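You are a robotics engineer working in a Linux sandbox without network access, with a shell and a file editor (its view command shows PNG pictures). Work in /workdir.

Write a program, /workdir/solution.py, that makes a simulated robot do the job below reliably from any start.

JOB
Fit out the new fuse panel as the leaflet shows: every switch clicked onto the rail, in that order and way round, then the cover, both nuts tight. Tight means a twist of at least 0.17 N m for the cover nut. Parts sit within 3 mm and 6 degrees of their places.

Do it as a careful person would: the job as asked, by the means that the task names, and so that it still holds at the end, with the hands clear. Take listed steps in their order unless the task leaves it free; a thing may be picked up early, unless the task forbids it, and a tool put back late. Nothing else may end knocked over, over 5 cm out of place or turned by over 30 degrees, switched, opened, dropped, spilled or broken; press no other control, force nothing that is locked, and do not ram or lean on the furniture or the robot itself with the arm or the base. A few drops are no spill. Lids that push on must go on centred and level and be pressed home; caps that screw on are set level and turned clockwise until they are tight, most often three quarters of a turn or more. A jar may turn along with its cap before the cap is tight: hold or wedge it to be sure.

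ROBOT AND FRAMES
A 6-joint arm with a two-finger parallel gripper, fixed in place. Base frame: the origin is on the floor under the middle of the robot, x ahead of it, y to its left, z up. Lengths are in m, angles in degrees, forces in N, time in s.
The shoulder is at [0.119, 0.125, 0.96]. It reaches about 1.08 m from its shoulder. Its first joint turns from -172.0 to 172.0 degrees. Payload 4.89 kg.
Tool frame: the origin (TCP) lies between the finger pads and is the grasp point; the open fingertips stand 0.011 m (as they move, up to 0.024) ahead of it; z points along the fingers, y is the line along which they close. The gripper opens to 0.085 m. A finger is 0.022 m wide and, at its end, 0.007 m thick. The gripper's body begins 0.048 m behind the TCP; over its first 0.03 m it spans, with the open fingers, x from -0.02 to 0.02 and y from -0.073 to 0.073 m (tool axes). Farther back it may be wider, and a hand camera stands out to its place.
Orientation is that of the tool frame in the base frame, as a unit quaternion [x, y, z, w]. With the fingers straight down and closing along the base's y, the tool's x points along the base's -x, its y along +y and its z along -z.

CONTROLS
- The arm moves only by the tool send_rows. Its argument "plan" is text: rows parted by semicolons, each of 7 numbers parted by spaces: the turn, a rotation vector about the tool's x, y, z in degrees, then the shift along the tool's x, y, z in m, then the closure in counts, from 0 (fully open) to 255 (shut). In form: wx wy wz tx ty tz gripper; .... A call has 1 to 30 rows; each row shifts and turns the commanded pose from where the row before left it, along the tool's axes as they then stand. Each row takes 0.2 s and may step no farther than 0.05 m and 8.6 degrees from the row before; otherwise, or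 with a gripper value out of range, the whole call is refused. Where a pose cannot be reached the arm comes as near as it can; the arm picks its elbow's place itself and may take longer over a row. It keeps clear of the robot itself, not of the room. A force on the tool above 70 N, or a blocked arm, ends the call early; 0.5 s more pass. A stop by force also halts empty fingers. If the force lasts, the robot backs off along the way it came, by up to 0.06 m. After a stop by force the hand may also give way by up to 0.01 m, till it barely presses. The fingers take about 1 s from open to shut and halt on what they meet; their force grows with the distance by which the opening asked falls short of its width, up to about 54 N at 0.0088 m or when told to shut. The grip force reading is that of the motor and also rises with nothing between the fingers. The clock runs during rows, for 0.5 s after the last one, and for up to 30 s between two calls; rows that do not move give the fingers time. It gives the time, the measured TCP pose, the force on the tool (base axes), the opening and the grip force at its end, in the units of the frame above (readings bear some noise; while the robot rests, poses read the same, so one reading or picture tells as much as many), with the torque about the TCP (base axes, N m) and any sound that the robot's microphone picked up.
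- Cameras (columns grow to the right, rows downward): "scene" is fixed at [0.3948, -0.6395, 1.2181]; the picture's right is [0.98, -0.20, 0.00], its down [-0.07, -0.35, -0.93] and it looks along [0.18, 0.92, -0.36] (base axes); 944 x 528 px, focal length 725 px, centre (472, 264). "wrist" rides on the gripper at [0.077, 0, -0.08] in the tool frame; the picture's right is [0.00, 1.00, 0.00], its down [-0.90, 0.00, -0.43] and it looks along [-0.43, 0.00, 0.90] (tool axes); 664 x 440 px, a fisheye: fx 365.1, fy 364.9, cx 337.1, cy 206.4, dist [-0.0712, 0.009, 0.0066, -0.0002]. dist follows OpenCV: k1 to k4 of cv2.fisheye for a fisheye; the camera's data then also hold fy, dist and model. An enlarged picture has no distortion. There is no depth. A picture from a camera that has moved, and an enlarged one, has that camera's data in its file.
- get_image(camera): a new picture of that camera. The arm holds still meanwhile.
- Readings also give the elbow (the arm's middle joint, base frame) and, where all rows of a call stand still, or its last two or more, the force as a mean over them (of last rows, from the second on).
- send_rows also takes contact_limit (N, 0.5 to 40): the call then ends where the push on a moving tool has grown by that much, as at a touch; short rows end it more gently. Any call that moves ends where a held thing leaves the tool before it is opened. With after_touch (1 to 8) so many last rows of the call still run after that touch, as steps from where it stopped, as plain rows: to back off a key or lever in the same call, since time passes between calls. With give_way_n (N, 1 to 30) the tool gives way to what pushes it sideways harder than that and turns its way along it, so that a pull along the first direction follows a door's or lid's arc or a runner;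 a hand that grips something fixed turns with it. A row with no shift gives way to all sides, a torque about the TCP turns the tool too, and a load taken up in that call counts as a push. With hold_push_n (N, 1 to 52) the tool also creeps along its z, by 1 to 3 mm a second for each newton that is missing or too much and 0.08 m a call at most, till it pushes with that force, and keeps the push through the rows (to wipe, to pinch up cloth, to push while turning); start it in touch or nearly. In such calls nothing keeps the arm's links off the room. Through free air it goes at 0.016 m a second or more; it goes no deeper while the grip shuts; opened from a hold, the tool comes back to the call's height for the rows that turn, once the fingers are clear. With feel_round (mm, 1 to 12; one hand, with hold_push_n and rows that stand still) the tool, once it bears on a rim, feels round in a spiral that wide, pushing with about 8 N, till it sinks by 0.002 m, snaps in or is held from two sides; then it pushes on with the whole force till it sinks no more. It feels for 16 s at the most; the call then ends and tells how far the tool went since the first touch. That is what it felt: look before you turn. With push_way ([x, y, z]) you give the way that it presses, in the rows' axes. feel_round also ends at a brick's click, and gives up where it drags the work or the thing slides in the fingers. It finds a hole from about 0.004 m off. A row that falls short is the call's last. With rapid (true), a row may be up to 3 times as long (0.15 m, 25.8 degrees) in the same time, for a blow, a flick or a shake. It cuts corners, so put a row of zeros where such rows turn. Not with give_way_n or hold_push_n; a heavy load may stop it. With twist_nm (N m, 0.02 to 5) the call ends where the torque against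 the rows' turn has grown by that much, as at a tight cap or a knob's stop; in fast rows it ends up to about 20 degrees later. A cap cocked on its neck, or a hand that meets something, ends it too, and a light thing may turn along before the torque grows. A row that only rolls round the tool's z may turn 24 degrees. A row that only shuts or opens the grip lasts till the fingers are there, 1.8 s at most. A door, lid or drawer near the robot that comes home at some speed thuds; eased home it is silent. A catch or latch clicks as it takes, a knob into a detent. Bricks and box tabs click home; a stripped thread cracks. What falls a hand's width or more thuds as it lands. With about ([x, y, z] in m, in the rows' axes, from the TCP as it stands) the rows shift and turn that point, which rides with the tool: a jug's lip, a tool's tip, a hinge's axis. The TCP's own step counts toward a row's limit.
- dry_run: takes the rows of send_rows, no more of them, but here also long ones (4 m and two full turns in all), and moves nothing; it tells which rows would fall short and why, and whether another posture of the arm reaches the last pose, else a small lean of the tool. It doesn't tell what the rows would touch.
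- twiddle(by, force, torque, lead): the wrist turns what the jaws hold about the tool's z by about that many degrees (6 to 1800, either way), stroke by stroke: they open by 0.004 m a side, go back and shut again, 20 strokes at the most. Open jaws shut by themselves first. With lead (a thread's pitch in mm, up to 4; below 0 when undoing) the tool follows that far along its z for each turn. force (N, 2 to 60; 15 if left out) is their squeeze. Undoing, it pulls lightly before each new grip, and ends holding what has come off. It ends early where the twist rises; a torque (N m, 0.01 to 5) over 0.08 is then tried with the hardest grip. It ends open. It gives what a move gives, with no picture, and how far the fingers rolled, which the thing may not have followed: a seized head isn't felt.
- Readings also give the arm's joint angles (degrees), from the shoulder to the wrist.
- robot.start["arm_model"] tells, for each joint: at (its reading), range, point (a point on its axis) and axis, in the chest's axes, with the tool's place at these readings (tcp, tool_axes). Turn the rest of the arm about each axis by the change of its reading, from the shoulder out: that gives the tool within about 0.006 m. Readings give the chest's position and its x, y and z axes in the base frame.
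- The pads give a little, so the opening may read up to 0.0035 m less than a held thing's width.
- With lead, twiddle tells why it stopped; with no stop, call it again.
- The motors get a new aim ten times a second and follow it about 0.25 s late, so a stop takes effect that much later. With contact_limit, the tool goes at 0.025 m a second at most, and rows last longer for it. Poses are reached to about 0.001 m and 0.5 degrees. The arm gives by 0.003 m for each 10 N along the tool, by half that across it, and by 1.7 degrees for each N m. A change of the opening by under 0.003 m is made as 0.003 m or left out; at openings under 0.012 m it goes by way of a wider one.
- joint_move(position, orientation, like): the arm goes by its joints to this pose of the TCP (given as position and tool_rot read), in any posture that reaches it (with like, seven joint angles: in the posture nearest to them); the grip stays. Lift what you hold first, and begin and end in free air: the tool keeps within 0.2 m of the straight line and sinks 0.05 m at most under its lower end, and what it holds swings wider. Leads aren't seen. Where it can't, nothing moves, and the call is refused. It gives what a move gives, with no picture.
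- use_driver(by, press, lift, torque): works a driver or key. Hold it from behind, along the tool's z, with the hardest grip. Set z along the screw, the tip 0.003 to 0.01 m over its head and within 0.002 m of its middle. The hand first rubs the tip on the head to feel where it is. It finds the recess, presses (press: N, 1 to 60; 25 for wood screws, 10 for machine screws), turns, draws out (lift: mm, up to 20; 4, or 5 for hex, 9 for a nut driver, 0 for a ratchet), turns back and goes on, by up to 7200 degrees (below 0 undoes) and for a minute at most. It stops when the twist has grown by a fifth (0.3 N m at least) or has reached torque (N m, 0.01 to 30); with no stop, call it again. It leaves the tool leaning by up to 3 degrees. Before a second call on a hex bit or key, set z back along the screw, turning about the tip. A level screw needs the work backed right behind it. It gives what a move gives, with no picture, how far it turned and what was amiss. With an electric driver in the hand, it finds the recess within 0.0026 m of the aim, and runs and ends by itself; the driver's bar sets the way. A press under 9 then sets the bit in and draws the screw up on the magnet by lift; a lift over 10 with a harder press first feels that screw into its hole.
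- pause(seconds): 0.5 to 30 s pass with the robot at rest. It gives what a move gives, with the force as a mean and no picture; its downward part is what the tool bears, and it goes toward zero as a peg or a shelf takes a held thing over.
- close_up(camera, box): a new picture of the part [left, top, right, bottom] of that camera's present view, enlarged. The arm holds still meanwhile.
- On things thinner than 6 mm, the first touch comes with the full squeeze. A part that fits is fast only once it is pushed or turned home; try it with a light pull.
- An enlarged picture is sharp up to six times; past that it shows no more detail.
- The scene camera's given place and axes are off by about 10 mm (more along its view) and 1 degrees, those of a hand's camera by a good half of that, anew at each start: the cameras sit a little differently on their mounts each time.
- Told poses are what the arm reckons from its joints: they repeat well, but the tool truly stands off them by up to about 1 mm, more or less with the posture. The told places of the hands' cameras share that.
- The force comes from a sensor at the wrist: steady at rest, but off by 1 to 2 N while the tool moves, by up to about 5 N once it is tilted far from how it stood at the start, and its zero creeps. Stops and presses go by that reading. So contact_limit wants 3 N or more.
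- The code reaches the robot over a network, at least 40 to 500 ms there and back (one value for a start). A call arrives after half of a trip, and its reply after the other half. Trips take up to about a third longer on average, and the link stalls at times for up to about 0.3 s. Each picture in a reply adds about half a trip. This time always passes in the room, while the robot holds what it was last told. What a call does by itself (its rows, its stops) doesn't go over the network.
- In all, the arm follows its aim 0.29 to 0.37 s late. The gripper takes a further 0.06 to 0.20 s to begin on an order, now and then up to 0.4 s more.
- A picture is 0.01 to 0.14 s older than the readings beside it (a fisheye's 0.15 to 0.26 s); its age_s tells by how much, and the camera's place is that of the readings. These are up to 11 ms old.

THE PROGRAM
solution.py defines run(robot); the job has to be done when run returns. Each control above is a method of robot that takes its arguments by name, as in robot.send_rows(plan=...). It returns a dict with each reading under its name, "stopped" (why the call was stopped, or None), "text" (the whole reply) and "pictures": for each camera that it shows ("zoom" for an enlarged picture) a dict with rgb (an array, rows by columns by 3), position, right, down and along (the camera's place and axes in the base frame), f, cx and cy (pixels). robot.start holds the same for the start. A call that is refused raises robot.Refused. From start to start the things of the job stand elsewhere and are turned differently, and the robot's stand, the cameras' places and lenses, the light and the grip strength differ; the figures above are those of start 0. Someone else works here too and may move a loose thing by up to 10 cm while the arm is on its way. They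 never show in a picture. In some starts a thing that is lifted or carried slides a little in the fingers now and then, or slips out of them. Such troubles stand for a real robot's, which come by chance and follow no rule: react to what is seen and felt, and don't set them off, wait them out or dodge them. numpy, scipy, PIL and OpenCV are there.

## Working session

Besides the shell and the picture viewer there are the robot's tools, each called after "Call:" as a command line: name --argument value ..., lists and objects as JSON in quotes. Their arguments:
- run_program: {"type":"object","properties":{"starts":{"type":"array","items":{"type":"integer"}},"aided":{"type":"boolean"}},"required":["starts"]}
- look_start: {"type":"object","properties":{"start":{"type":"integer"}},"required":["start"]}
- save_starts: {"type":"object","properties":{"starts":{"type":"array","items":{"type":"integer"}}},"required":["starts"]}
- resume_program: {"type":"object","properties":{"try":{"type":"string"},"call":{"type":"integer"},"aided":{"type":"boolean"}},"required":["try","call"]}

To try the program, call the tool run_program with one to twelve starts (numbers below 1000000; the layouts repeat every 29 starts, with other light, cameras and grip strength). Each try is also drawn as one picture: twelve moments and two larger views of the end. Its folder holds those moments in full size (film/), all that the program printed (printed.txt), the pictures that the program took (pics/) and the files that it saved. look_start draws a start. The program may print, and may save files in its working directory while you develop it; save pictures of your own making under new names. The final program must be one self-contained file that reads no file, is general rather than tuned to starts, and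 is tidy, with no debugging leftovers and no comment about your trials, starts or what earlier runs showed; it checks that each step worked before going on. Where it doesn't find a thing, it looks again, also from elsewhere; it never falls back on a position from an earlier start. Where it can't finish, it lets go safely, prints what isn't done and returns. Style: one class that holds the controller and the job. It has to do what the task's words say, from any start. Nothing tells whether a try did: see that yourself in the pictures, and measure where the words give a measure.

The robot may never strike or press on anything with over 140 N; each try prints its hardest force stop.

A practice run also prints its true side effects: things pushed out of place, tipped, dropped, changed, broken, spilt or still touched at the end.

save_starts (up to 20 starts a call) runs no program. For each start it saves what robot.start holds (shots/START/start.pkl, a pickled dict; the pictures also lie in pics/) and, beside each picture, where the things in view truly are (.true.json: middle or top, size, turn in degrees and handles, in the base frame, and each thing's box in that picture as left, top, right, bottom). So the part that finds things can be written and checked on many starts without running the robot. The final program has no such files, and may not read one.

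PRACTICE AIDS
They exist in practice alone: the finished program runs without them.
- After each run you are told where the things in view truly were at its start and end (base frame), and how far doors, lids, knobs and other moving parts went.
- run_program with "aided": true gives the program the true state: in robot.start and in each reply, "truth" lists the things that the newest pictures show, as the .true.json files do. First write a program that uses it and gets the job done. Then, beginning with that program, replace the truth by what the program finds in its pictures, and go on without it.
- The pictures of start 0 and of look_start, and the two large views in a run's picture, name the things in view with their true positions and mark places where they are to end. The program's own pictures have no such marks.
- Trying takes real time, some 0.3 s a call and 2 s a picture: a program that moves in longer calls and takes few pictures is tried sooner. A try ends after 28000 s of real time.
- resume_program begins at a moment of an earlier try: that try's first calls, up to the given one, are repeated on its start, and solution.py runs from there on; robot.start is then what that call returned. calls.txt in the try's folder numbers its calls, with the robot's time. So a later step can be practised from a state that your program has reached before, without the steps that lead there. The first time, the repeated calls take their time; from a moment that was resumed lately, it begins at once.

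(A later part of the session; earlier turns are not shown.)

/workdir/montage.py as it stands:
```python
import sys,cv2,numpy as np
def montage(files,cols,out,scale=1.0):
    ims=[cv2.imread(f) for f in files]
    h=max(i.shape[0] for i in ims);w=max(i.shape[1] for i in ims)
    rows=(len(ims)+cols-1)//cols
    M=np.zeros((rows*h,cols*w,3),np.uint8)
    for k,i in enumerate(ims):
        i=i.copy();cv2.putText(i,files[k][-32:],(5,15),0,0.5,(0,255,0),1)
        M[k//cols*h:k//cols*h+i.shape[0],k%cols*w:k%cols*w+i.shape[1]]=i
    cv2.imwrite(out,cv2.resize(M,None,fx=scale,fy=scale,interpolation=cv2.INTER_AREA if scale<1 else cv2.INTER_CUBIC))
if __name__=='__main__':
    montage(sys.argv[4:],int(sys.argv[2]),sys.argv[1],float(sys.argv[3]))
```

View /workdir/tmp/m1.png

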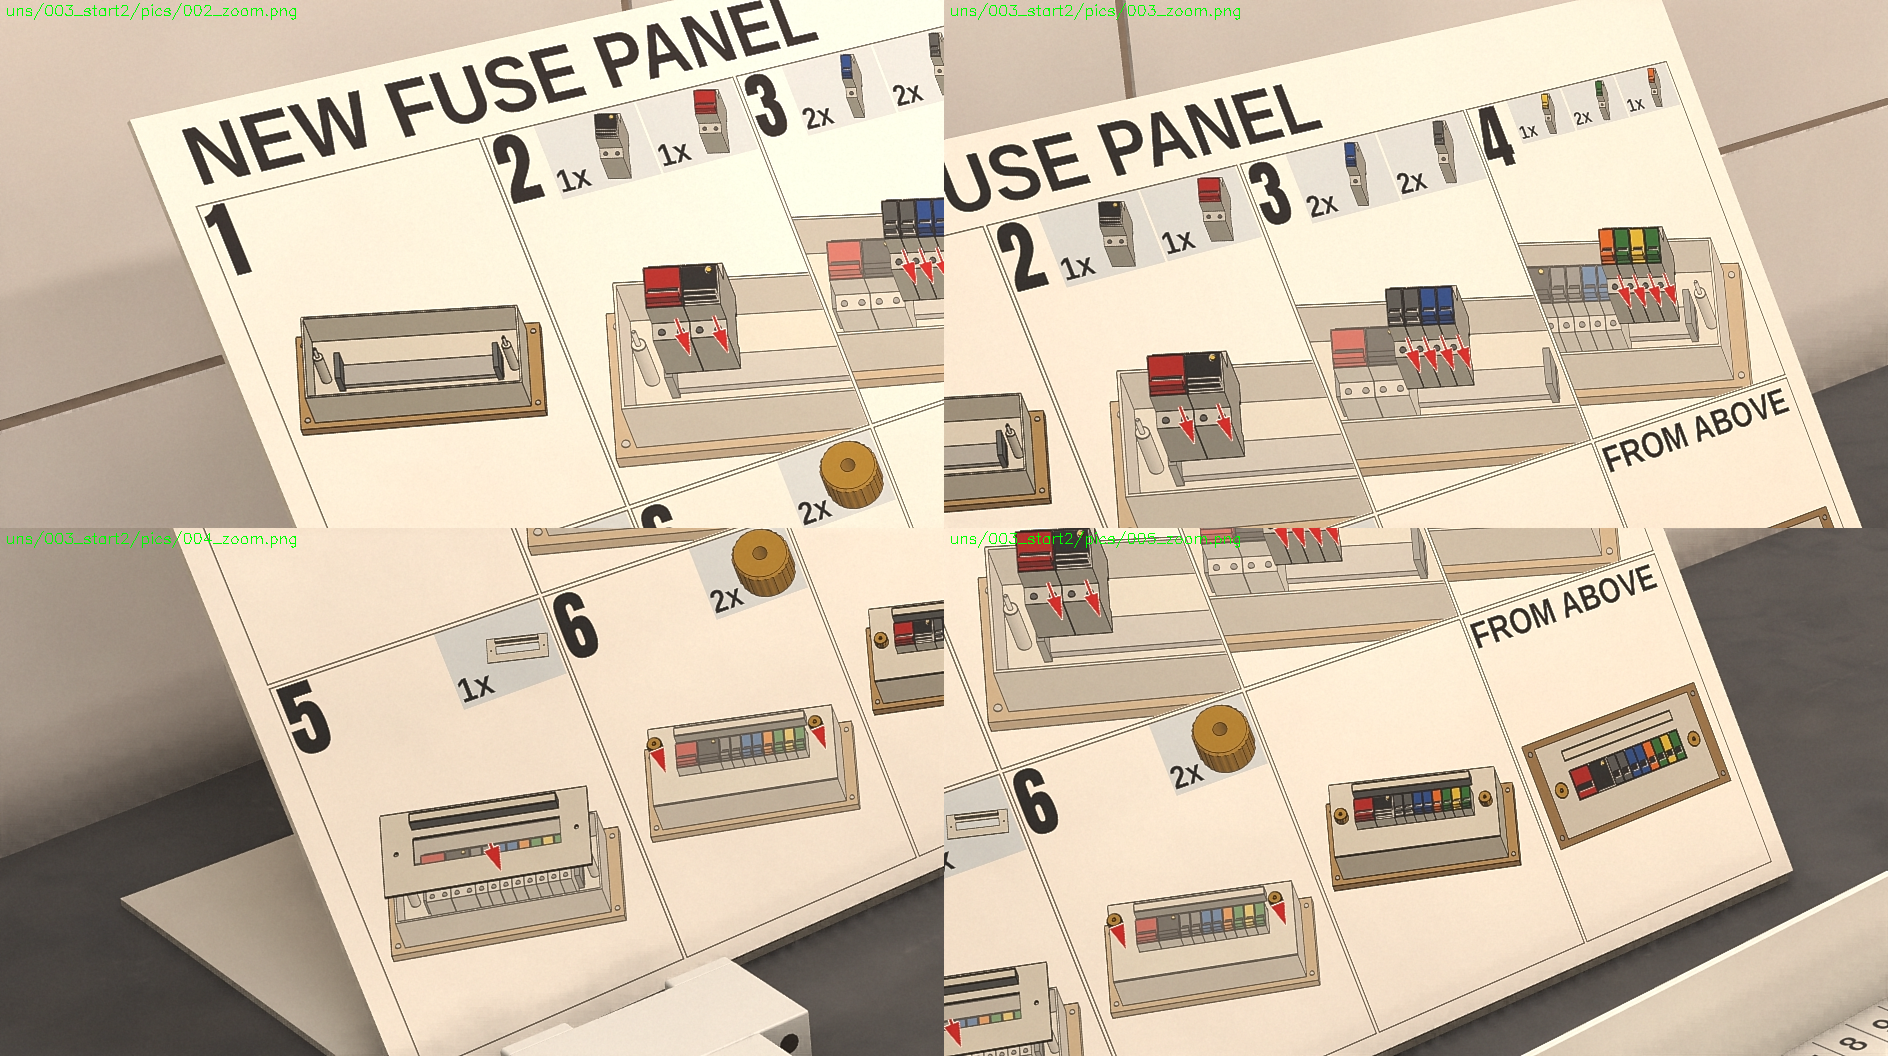

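View /workdir/tmp/m2.png

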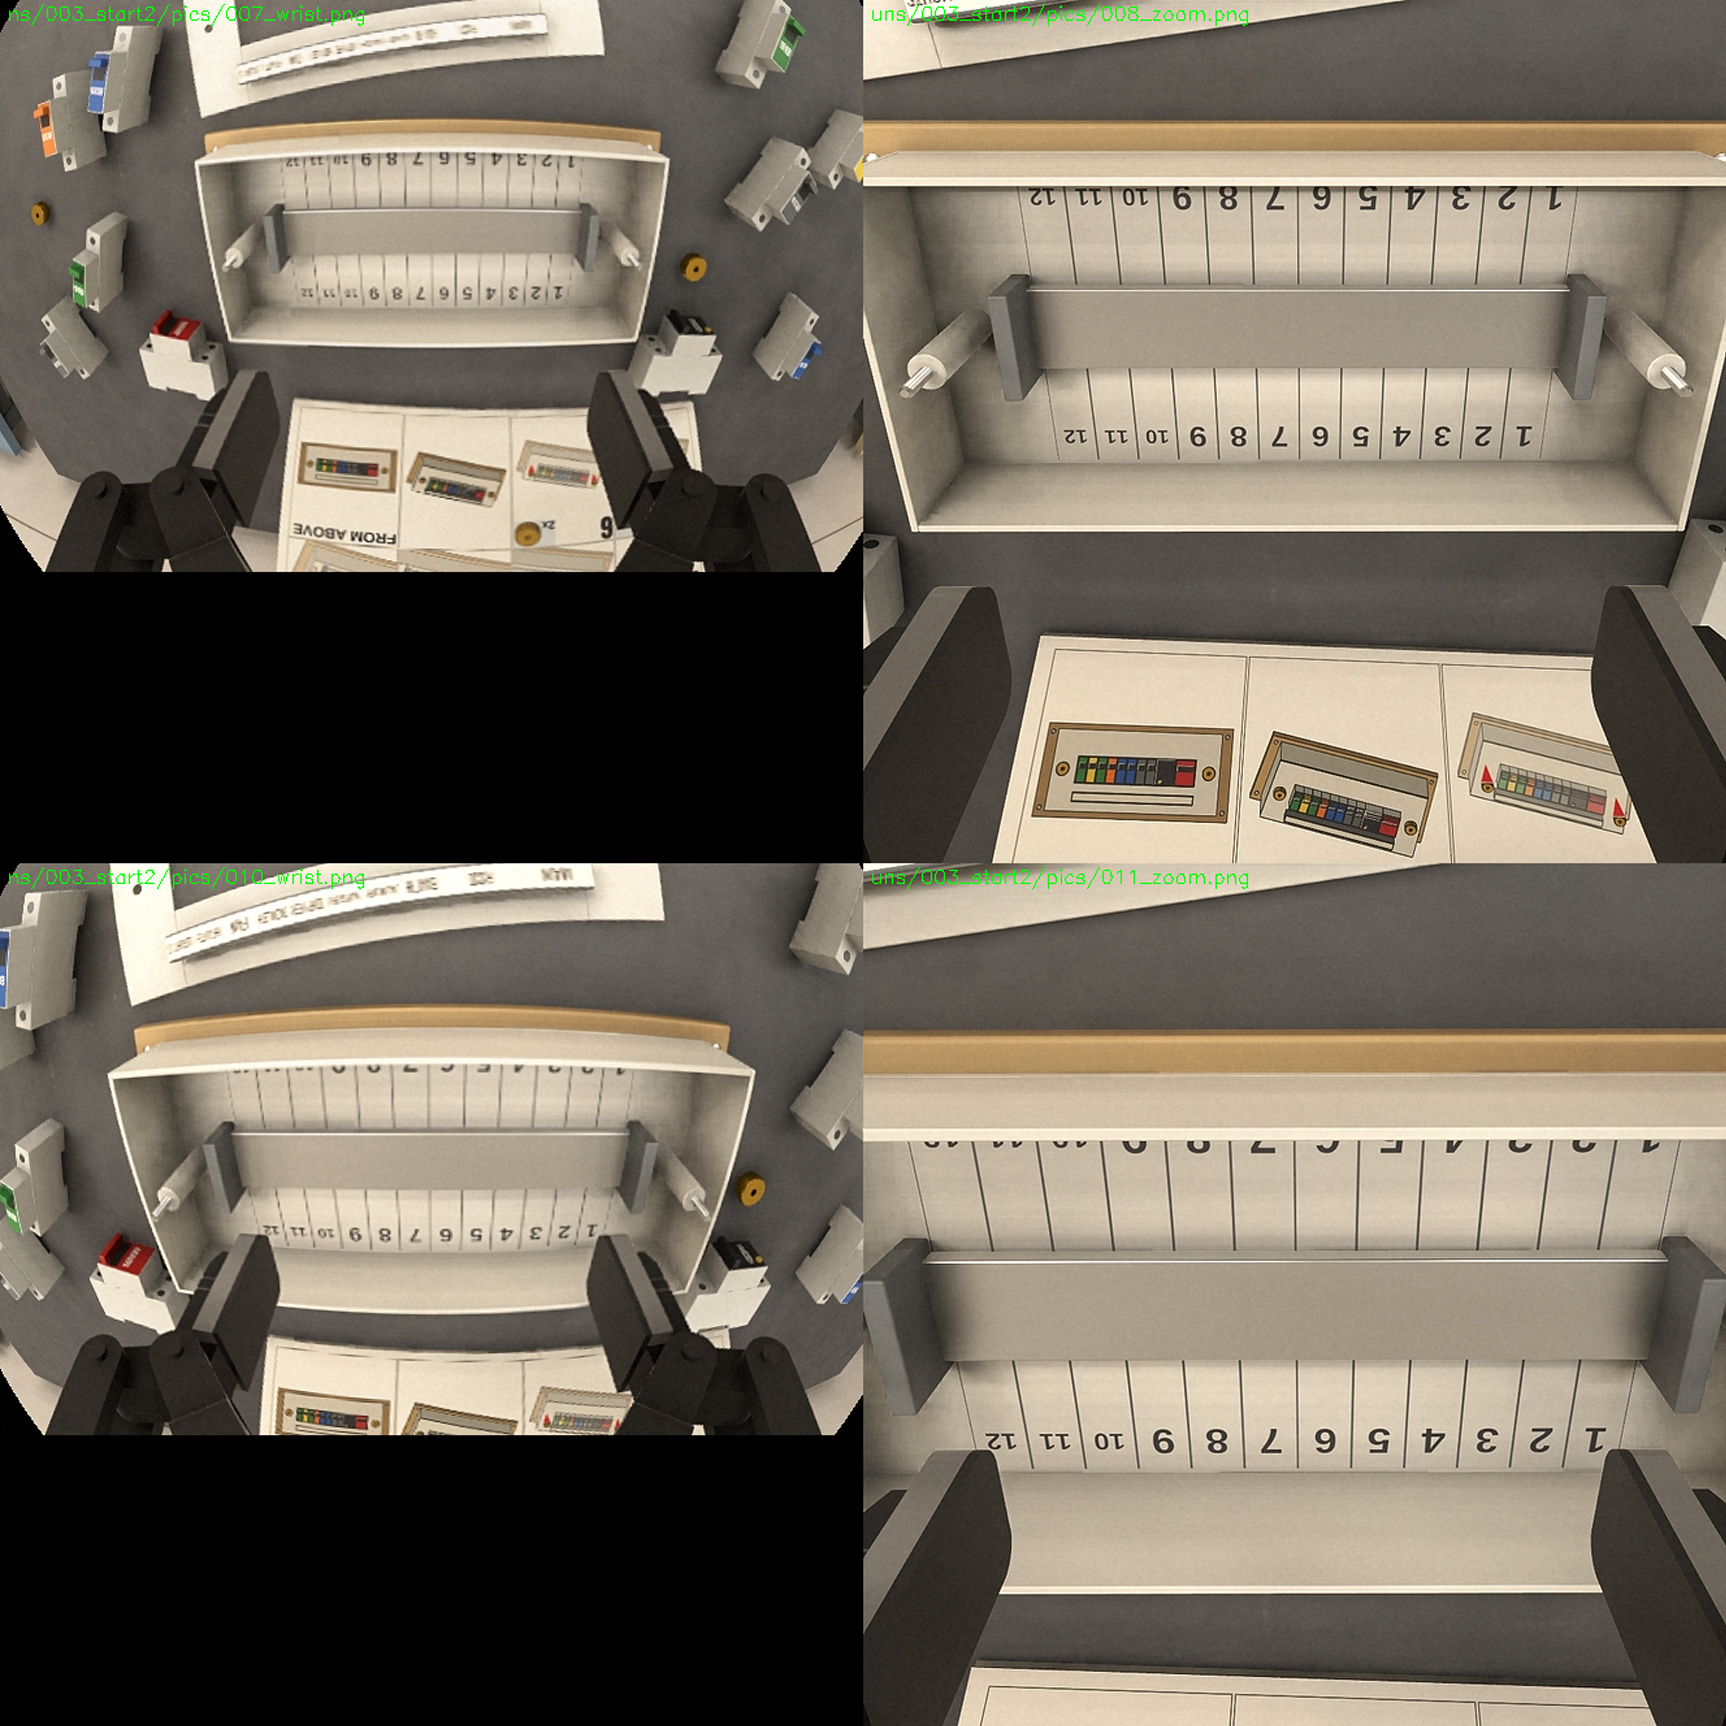

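```bash
cd /workdir; python3 montage.py tmp/m1.png 3 0.7 shots/{7,8,9,10,11,12,13,14,15,16,17,18}/pics/000_scene.png;python3 montage.py tmp/m2.png 3 0.7 shots/{19,20,21,22,23,24,25,26,27,28,29,30}/pics/000_scene.png
```

```text
(no output)
```

View /workdir/tmp/m1.png

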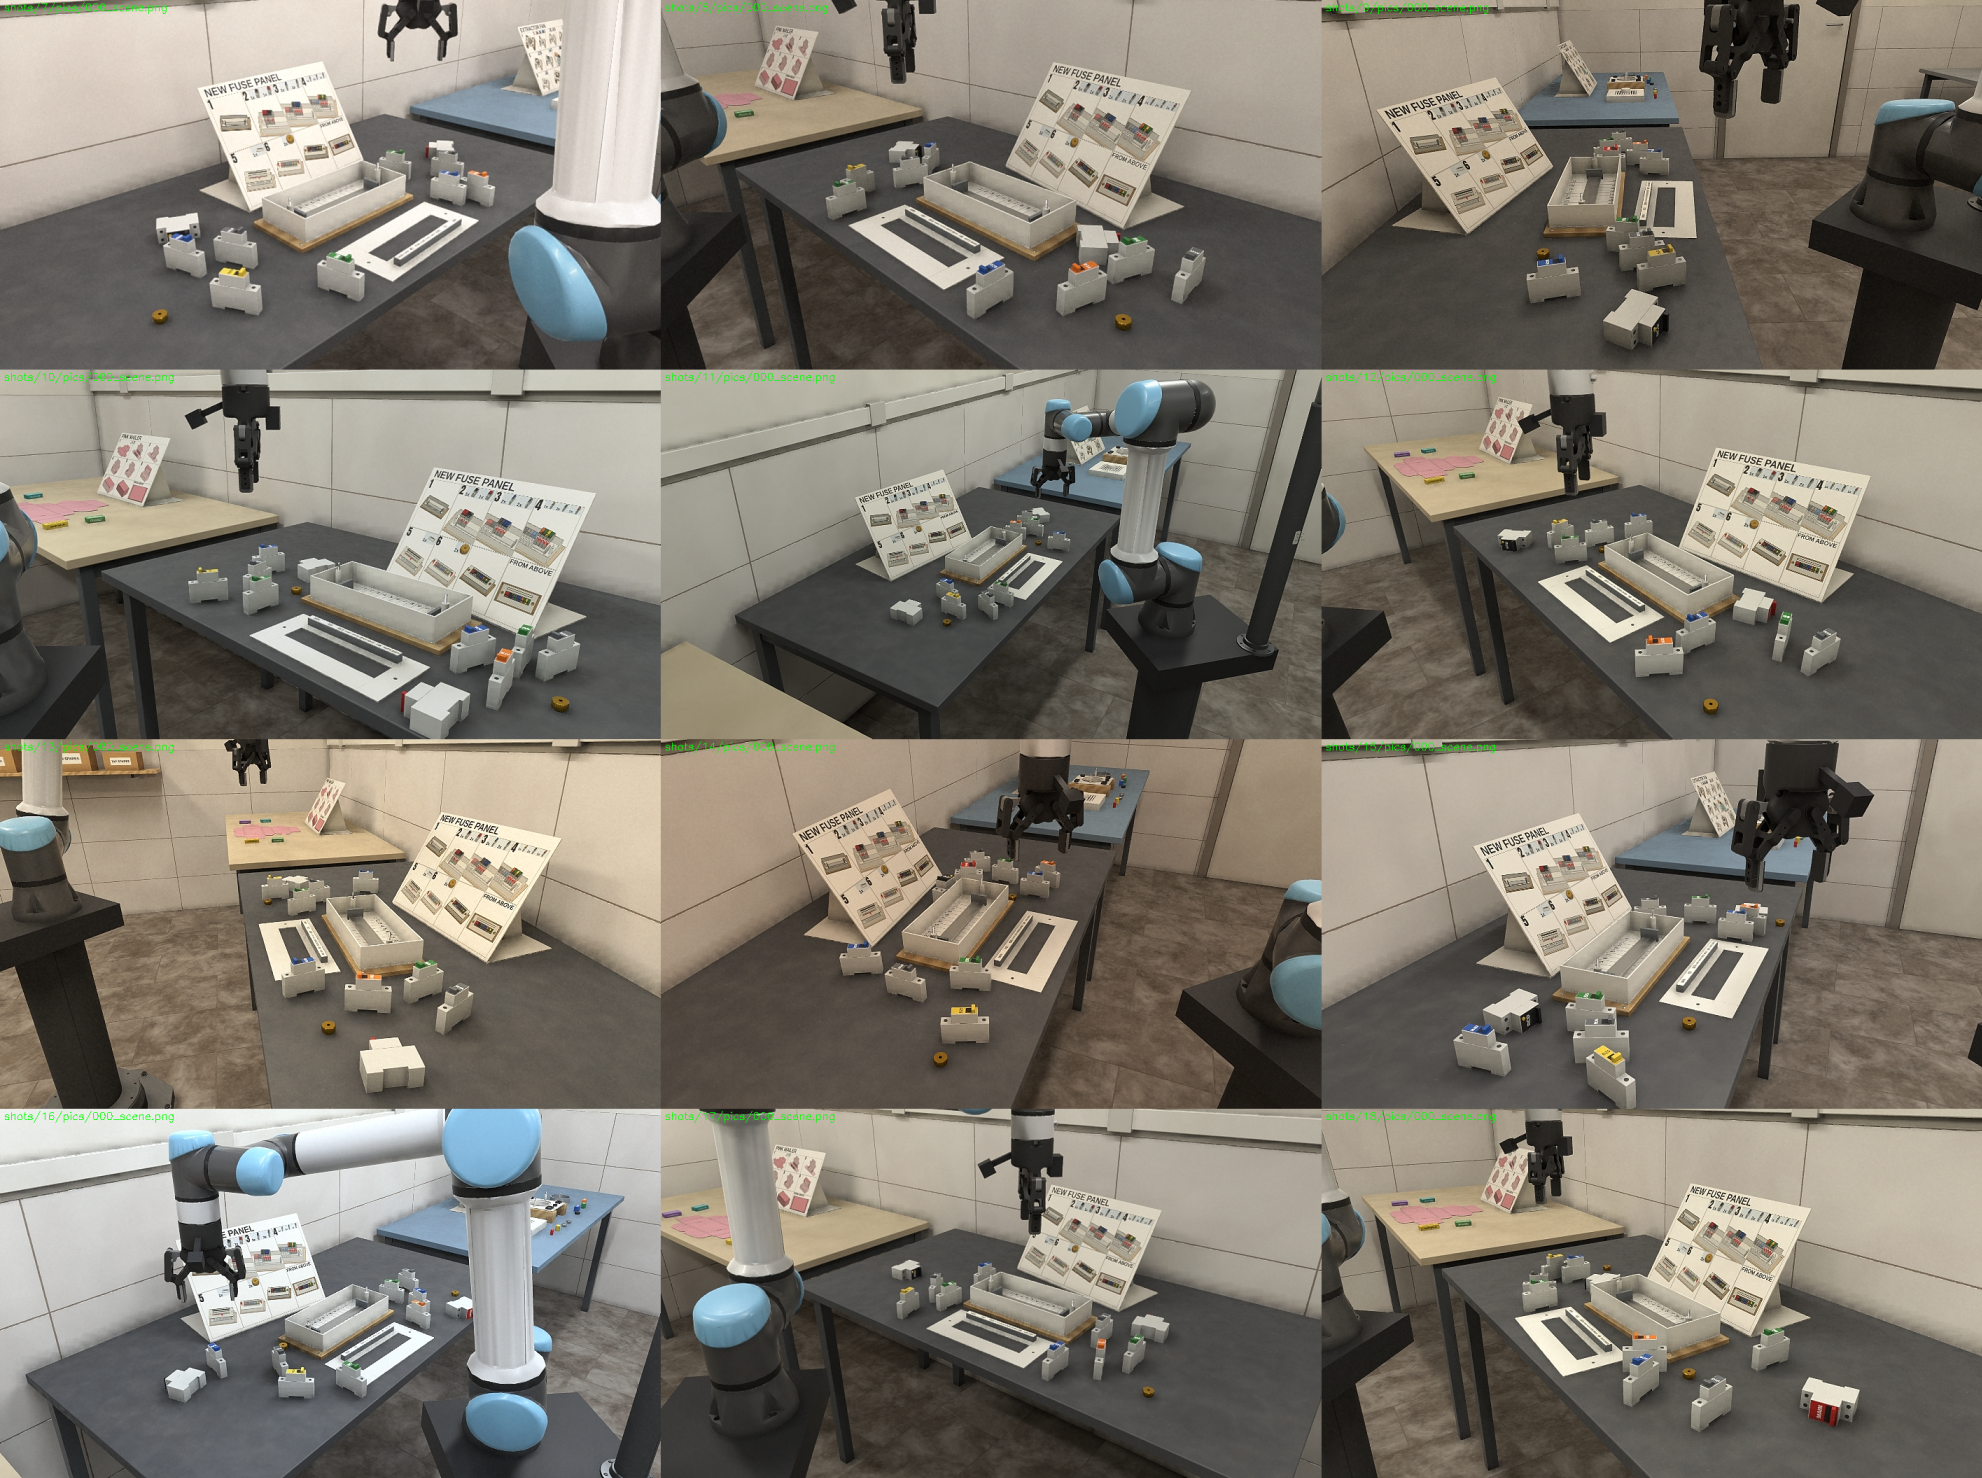

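View /workdir/tmp/m2.png

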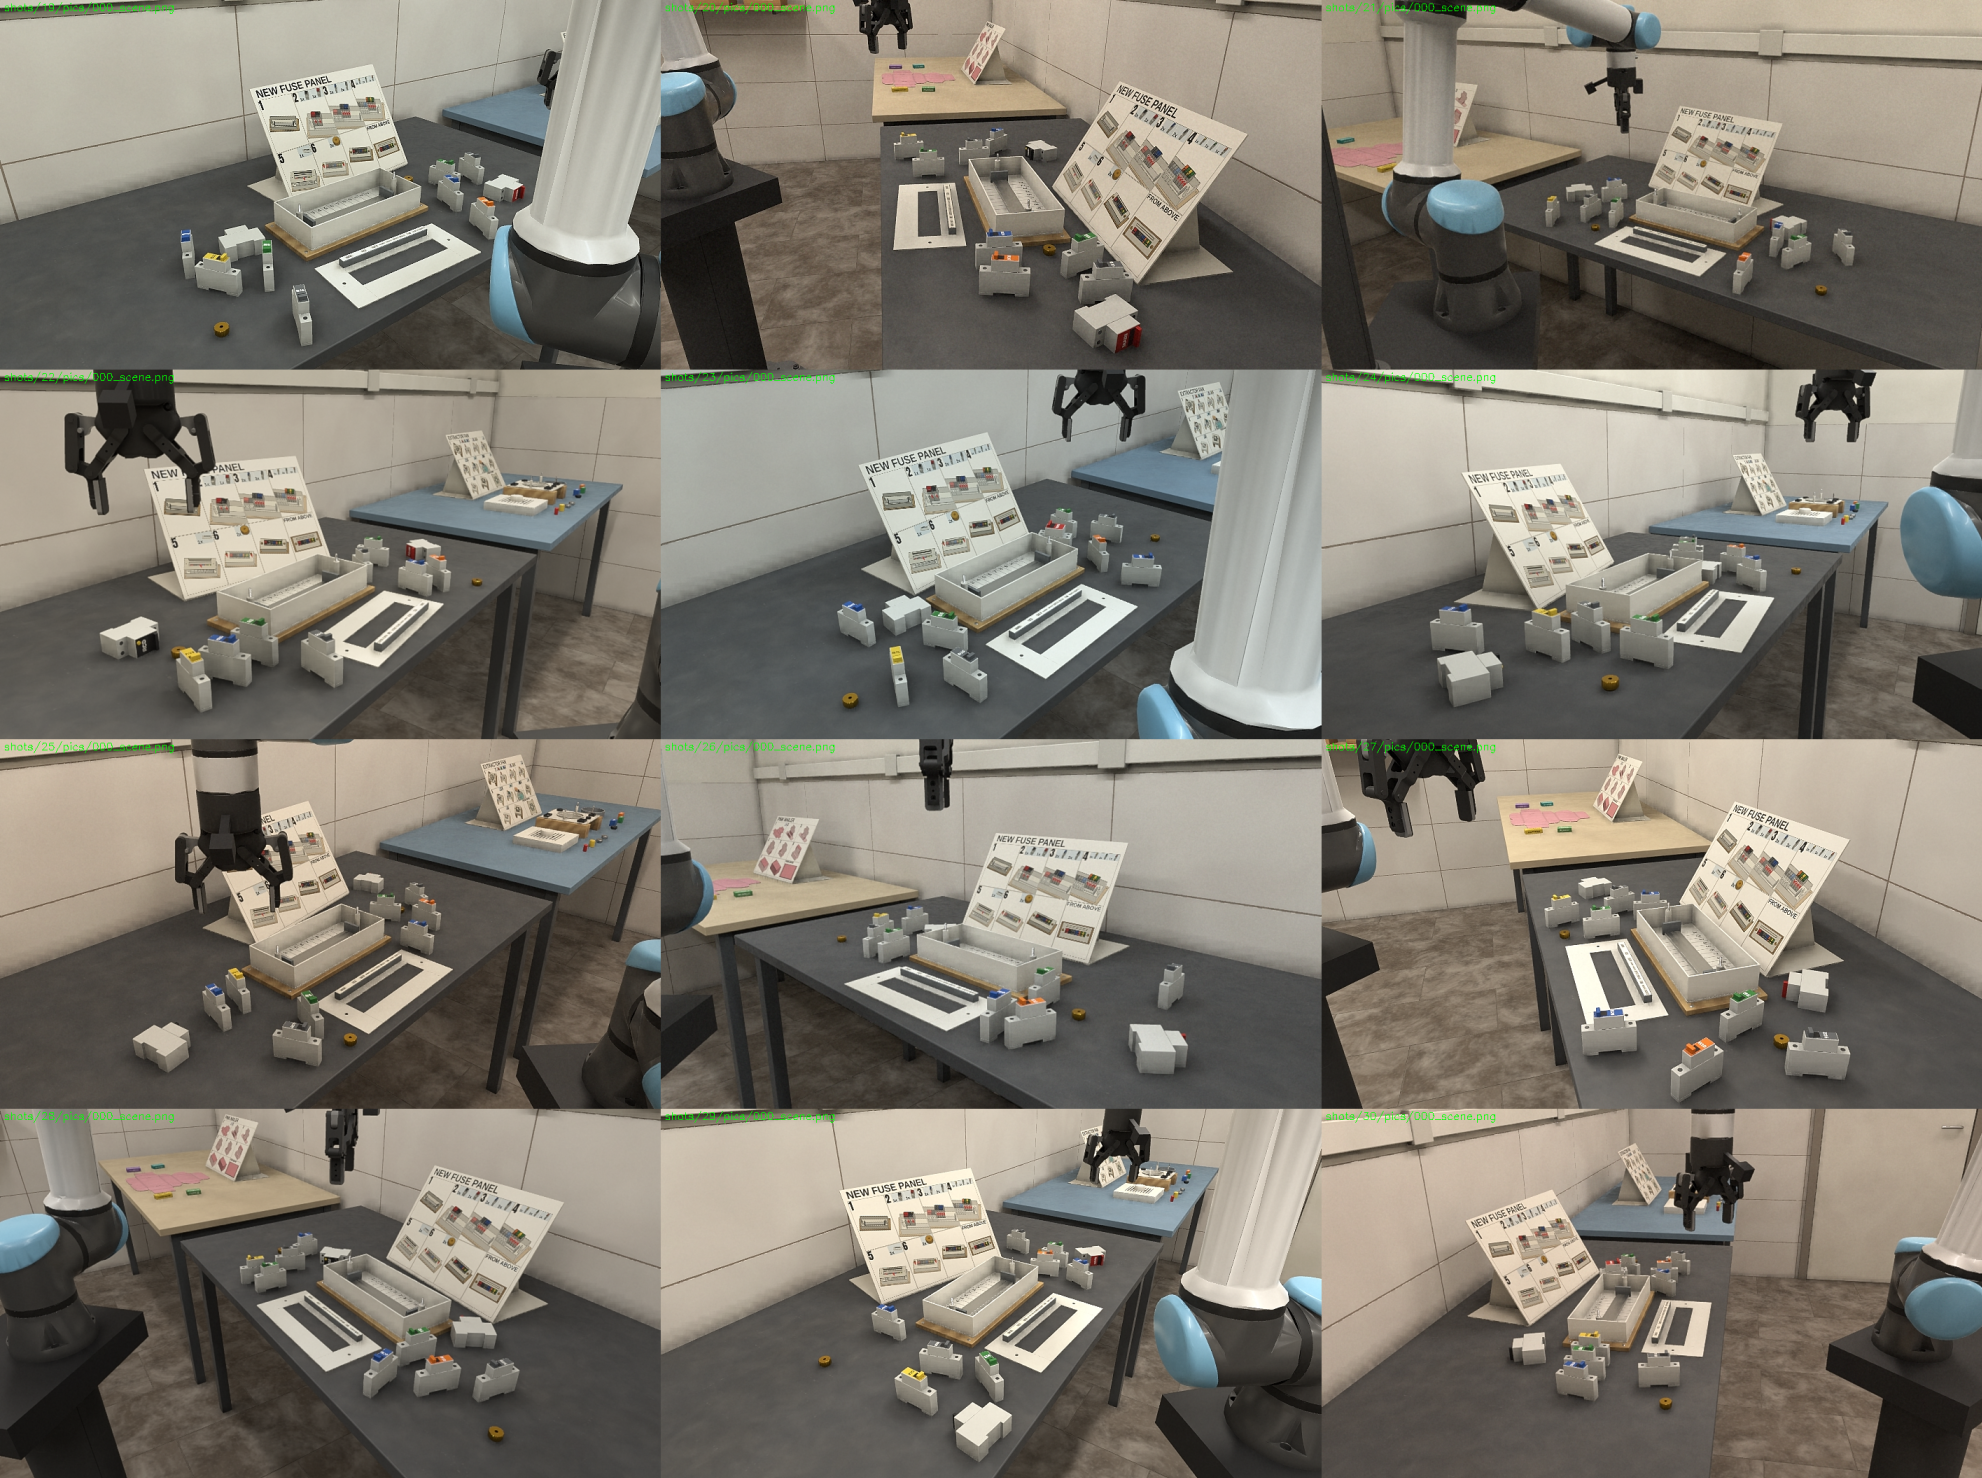

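```bash
cd /workdir; cat > layouts.py <<'E'
import json,pickle,numpy as np,cv2
def truth(s):
    t={}
    for c in ['scene','wrist']:
        for x in json.load(open(f'/workdir/shots/{s}/pics/000_{c}.true.json'))['things']: t[tuple(x['centre'])]=x
    return list(t.values())
if __name__=='__main__':
    tiles=[]
    c,s_=np.cos(np.radians(-45)),np.sin(np.radians(-45))
    T=np.array([[c,s_],[-s_,c]])
    for s in range(29):
        im=np.full((300,480,3),60,np.uint8)
        def px(p):
            q=T@np.array(p[:2]); return (int(240+(q[0]-0.15)*400),int(290-(q[1]-0.3)*400))
        t=truth(s)
        cv2.circle(im,px([0.06,0]),int(0.90*400),(0,0,255),1)
        for x in t:
            yaw=np.radians(x['yaw']);sz=x['size']
            R=np.array([[np.cos(yaw),-np.sin(yaw)],[np.sin(yaw),np.cos(yaw)]])
            a,b=(sz[0],sz[1]) if x['tilt']<5 else (sz[2],sz[1])
            P=[px(np.array(x['centre'][:2])+R@np.array([i*a/2,j*b/2])) for i,j in((-1,-1),(1,-1),(1,1),(-1,1))]
            col={'gre':(0,200,0),'blu':(255,100,0),'ora':(0,120,255),'yel':(0,255,255),'mai':(0,0,255),'ear':(0,0,0)}.get(x['name'][:3],(255,255,255))
            if x['name'].startswith('grey'): col=(180,180,180)
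            cv2.polylines(im,[np.array(P)],True,col,1)
            cv2.line(im,px(x['centre']),px(np.array(x['centre'][:2])+R@np.array([0,0.06])),col,1)
        cv2.putText(im,str(s),(5,20),0,0.6,(255,255,255))
        tiles.append(im)
        d=[(round(float(np.hypot(x['centre'][0]-0.06,x['centre'][1])),3),x['name']) for x in t if 'leaf' not in x['name']]
        print(s,sorted(d)[-2:],min(d),[(x['name'][:4],x['yaw'],x['tilt']) for x in t if 'switch' in x['name']],[int(x['yaw']) for x in t if 'breaker' in x['name']],t[0]['foot_top_z'])
    tiles.append(tiles[0]*0);tiles.append(tiles[0]*0);tiles.append(tiles[0]*0)
    cv2.imwrite('tmp/m1.png',np.vstack([np.hstack(tiles[i*4:i*4+4]) for i in range(8)]))
E
python3 layouts.py
```

```text
0 [(0.848, 'cover nut'), (0.902, 'grey breaker')] (0.454, 'earth trip switch') [('main', -176.0, 90), ('eart', 38.0, 90)] [-29, -56, -69, -44, -23, -75, -46, -46] [0.74, 0.759]
1 [(0.852, 'green breaker'), (0.932, 'cover nut')] (0.519, 'fuse panel cover') [('main', -27.0, 0), ('eart', 66.0, 90)] [-33, -70, -78, -56, -33, -43, -46, -72] [0.74, 0.759]
2 [(0.863, 'cover nut'), (0.947, 'grey breaker')] (0.407, 'green breaker') [('main', -142.0, 90), ('eart', -140.0, 90)] [-82, -19, -61, -64, -43, -70, -84, -68] [0.74, 0.759]
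3 [(0.854, 'cover nut'), (0.862, 'green breaker')] (0.438, 'cover nut') [('main', 144.0, 90), ('eart', 160.0, 90)] [-21, -13, -56, -80, -46, -41, -19, -35] [0.74, 0.759]
4 [(0.787, 'grey breaker'), (0.971, 'main switch')] (0.404, 'cover nut') [('main', 98.0, 90), ('eart', 25.0, 90)] [-74, -71, -44, -22, -53, -29, -56, -63] [0.74, 0.759]
5 [(0.899, 'grey breaker'), (0.9, 'blue breaker')] (0.536, 'fuse panel cover') [('main', -71.0, 90), ('eart', -128.0, 0)] [-43, -51, -36, -72, -51, -27, -15, -63] [0.74, 0.759]
6 [(0.803, 'green breaker'), (0.819, 'grey breaker')] (0.418, 'yellow breaker') [('main', -41.0, 0), ('eart', -48.0, 90)] [-44, -16, -41, -13, -60, -73, -58, -51] [0.74, 0.759]
7 [(0.848, 'earth trip switch'), (0.918, 'main switch')] (0.469, 'green breaker') [('main', 81.0, 90), ('eart', -161.0, 90)] [-21, -32, -37, -27, -46, -30, -16, -26] [0.74, 0.759]
8 [(0.816, 'green breaker'), (0.899, 'grey breaker')] (0.364, 'green breaker') [('main', -4.0, 90), ('eart', -8.0, 90)] [-63, -42, -46, -13, -61, -45, -39, -66] [0.74, 0.759]
9 [(0.794, 'green breaker'), (0.826, 'grey breaker')] (0.477, 'fuse panel cover') [('main', -42.0, 0), ('eart', -163.0, 90)] [-35, -35, -57, -32, -50, -57, -30, -33] [0.74, 0.759]
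10 [(0.8, 'green breaker'), (0.848, 'grey breaker')] (0.497, 'yellow breaker') [('main', 138.0, 90), ('eart', 124.0, 90)] [-35, -62, -65, -65, -35, -46, -76, -36] [0.74, 0.759]
11 [(0.867, 'grey breaker'), (0.926, 'main switch')] (0.492, 'green breaker') [('main', 95.0, 90), ('eart', -43.0, 90)] [-70, -21, -35, -56, -31, -44, -50, -35] [0.74, 0.759]
12 [(0.887, 'green breaker'), (0.94, 'grey breaker')] (0.572, 'fuse panel cover') [('main', -20.0, 90), ('eart', -90.0, 90)] [-56, -48, -51, -65, -78, -69, -35, -19] [0.74, 0.759]
13 [(0.959, 'main switch'), (1.018, 'grey breaker')] (0.57, 'cover nut') [('main', 130.0, 90), ('eart', 88.0, 90)] [-35, -16, -35, -70, -64, -26, -44, -28] [0.74, 0.759]
14 [(0.839, 'main switch'), (0.904, 'grey breaker')] (0.495, 'fuse panel cover') [('main', -24.0, 0), ('eart', -142.0, 0)] [-46, -10, -42, -18, -68, -29, -22, -49] [0.74, 0.759]
15 [(0.895, 'earth trip switch'), (0.903, 'blue breaker')] (0.599, 'cover nut') [('main', -36.0, 90), ('eart', -144.0, 90)] [-22, -19, -44, -41, -48, -35, -67, -32] [0.74, 0.759]
16 [(0.749, 'cover nut'), (0.801, 'grey breaker')] (0.36, 'green breaker') [('main', -150.0, 90), ('eart', 61.0, 90)] [-72, -59, -64, -59, -58, -48, -9, -36] [0.74, 0.759]
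17 [(0.814, 'blue breaker'), (0.93, 'main switch')] (0.55, 'yellow breaker') [('main', 54.0, 90), ('eart', -42.0, 90)] [-19, -44, -46, -49, -23, -51, -33, -44] [0.74, 0.759]
18 [(0.865, 'green breaker'), (0.936, 'main switch')] (0.46, 'green breaker') [('main', -109.0, 90), ('eart', 166.0, 90)] [-73, -34, -24, -42, -78, -45, -39, -46] [0.74, 0.759]
19 [(0.822, 'cover nut'), (0.827, 'grey breaker')] (0.485, 'grey breaker') [('main', -130.0, 90), ('eart', 36.0, 90)] [-69, -59, -62, -68, -68, -74, -11, -37] [0.74, 0.759]
20 [(0.878, 'grey breaker'), (0.903, 'main switch')] (0.502, 'fuse panel cover') [('main', -26.0, 90), ('eart', -117.0, 90)] [-46, -51, -50, -8, -61, -49, -38, -27] [0.74, 0.759]
21 [(0.828, 'main switch'), (0.843, 'grey breaker')] (0.497, 'fuse panel cover') [('main', 121.0, 90), ('eart', 95.0, 90)] [-38, -8, -36, -72, -38, -24, -16, -66] [0.74, 0.759]
22 [(0.892, 'green breaker'), (0.934, 'main switch')] (0.473, 'grey breaker') [('main', 109.0, 90), ('eart', -132.0, 90)] [-58, -77, -55, -28, -73, -35, -61, -31] [0.74, 0.759]
23 [(0.916, 'grey breaker'), (0.97, 'green breaker')] (0.502, 'grey breaker') [('main', 161.0, 0), ('eart', 40.0, 90)] [-42, -29, -8, -37, -78, -21, -73, -49] [0.74, 0.759]
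24 [(0.859, 'green breaker'), (0.913, 'grey breaker')] (0.516, 'fuse panel cover') [('main', 53.0, 90), ('eart', -72.0, 90)] [-63, -30, -76, -31, -58, -45, -52, -26] [0.74, 0.759]
25 [(0.807, 'grey breaker'), (0.987, 'main switch')] (0.445, 'cover nut') [('main', -29.0, 90), ('eart', -36.0, 90)] [-22, -64, -44, -56, -52, -67, -61, -14] [0.74, 0.759]
26 [(0.817, 'main switch'), (0.933, 'grey breaker')] (0.503, 'fuse panel cover') [('main', -3.0, 90), ('eart', -84.0, 90)] [-26, -39, -35, -42, -66, -39, -28, -38] [0.74, 0.759]
27 [(0.974, 'grey breaker'), (0.989, 'main switch')] (0.549, 'cover nut') [('main', -172.0, 90), ('eart', 150.0, 90)] [-29, -70, -54, -58, -25, -46, -29, -28] [0.74, 0.759]
28 [(0.829, 'grey breaker'), (0.839, 'main switch')] (0.493, 'yellow breaker') [('main', 98.0, 90), ('eart', -94.0, 90)] [-63, -55, -30, -36, -61, -47, -58, -55] [0.74, 0.759]
```

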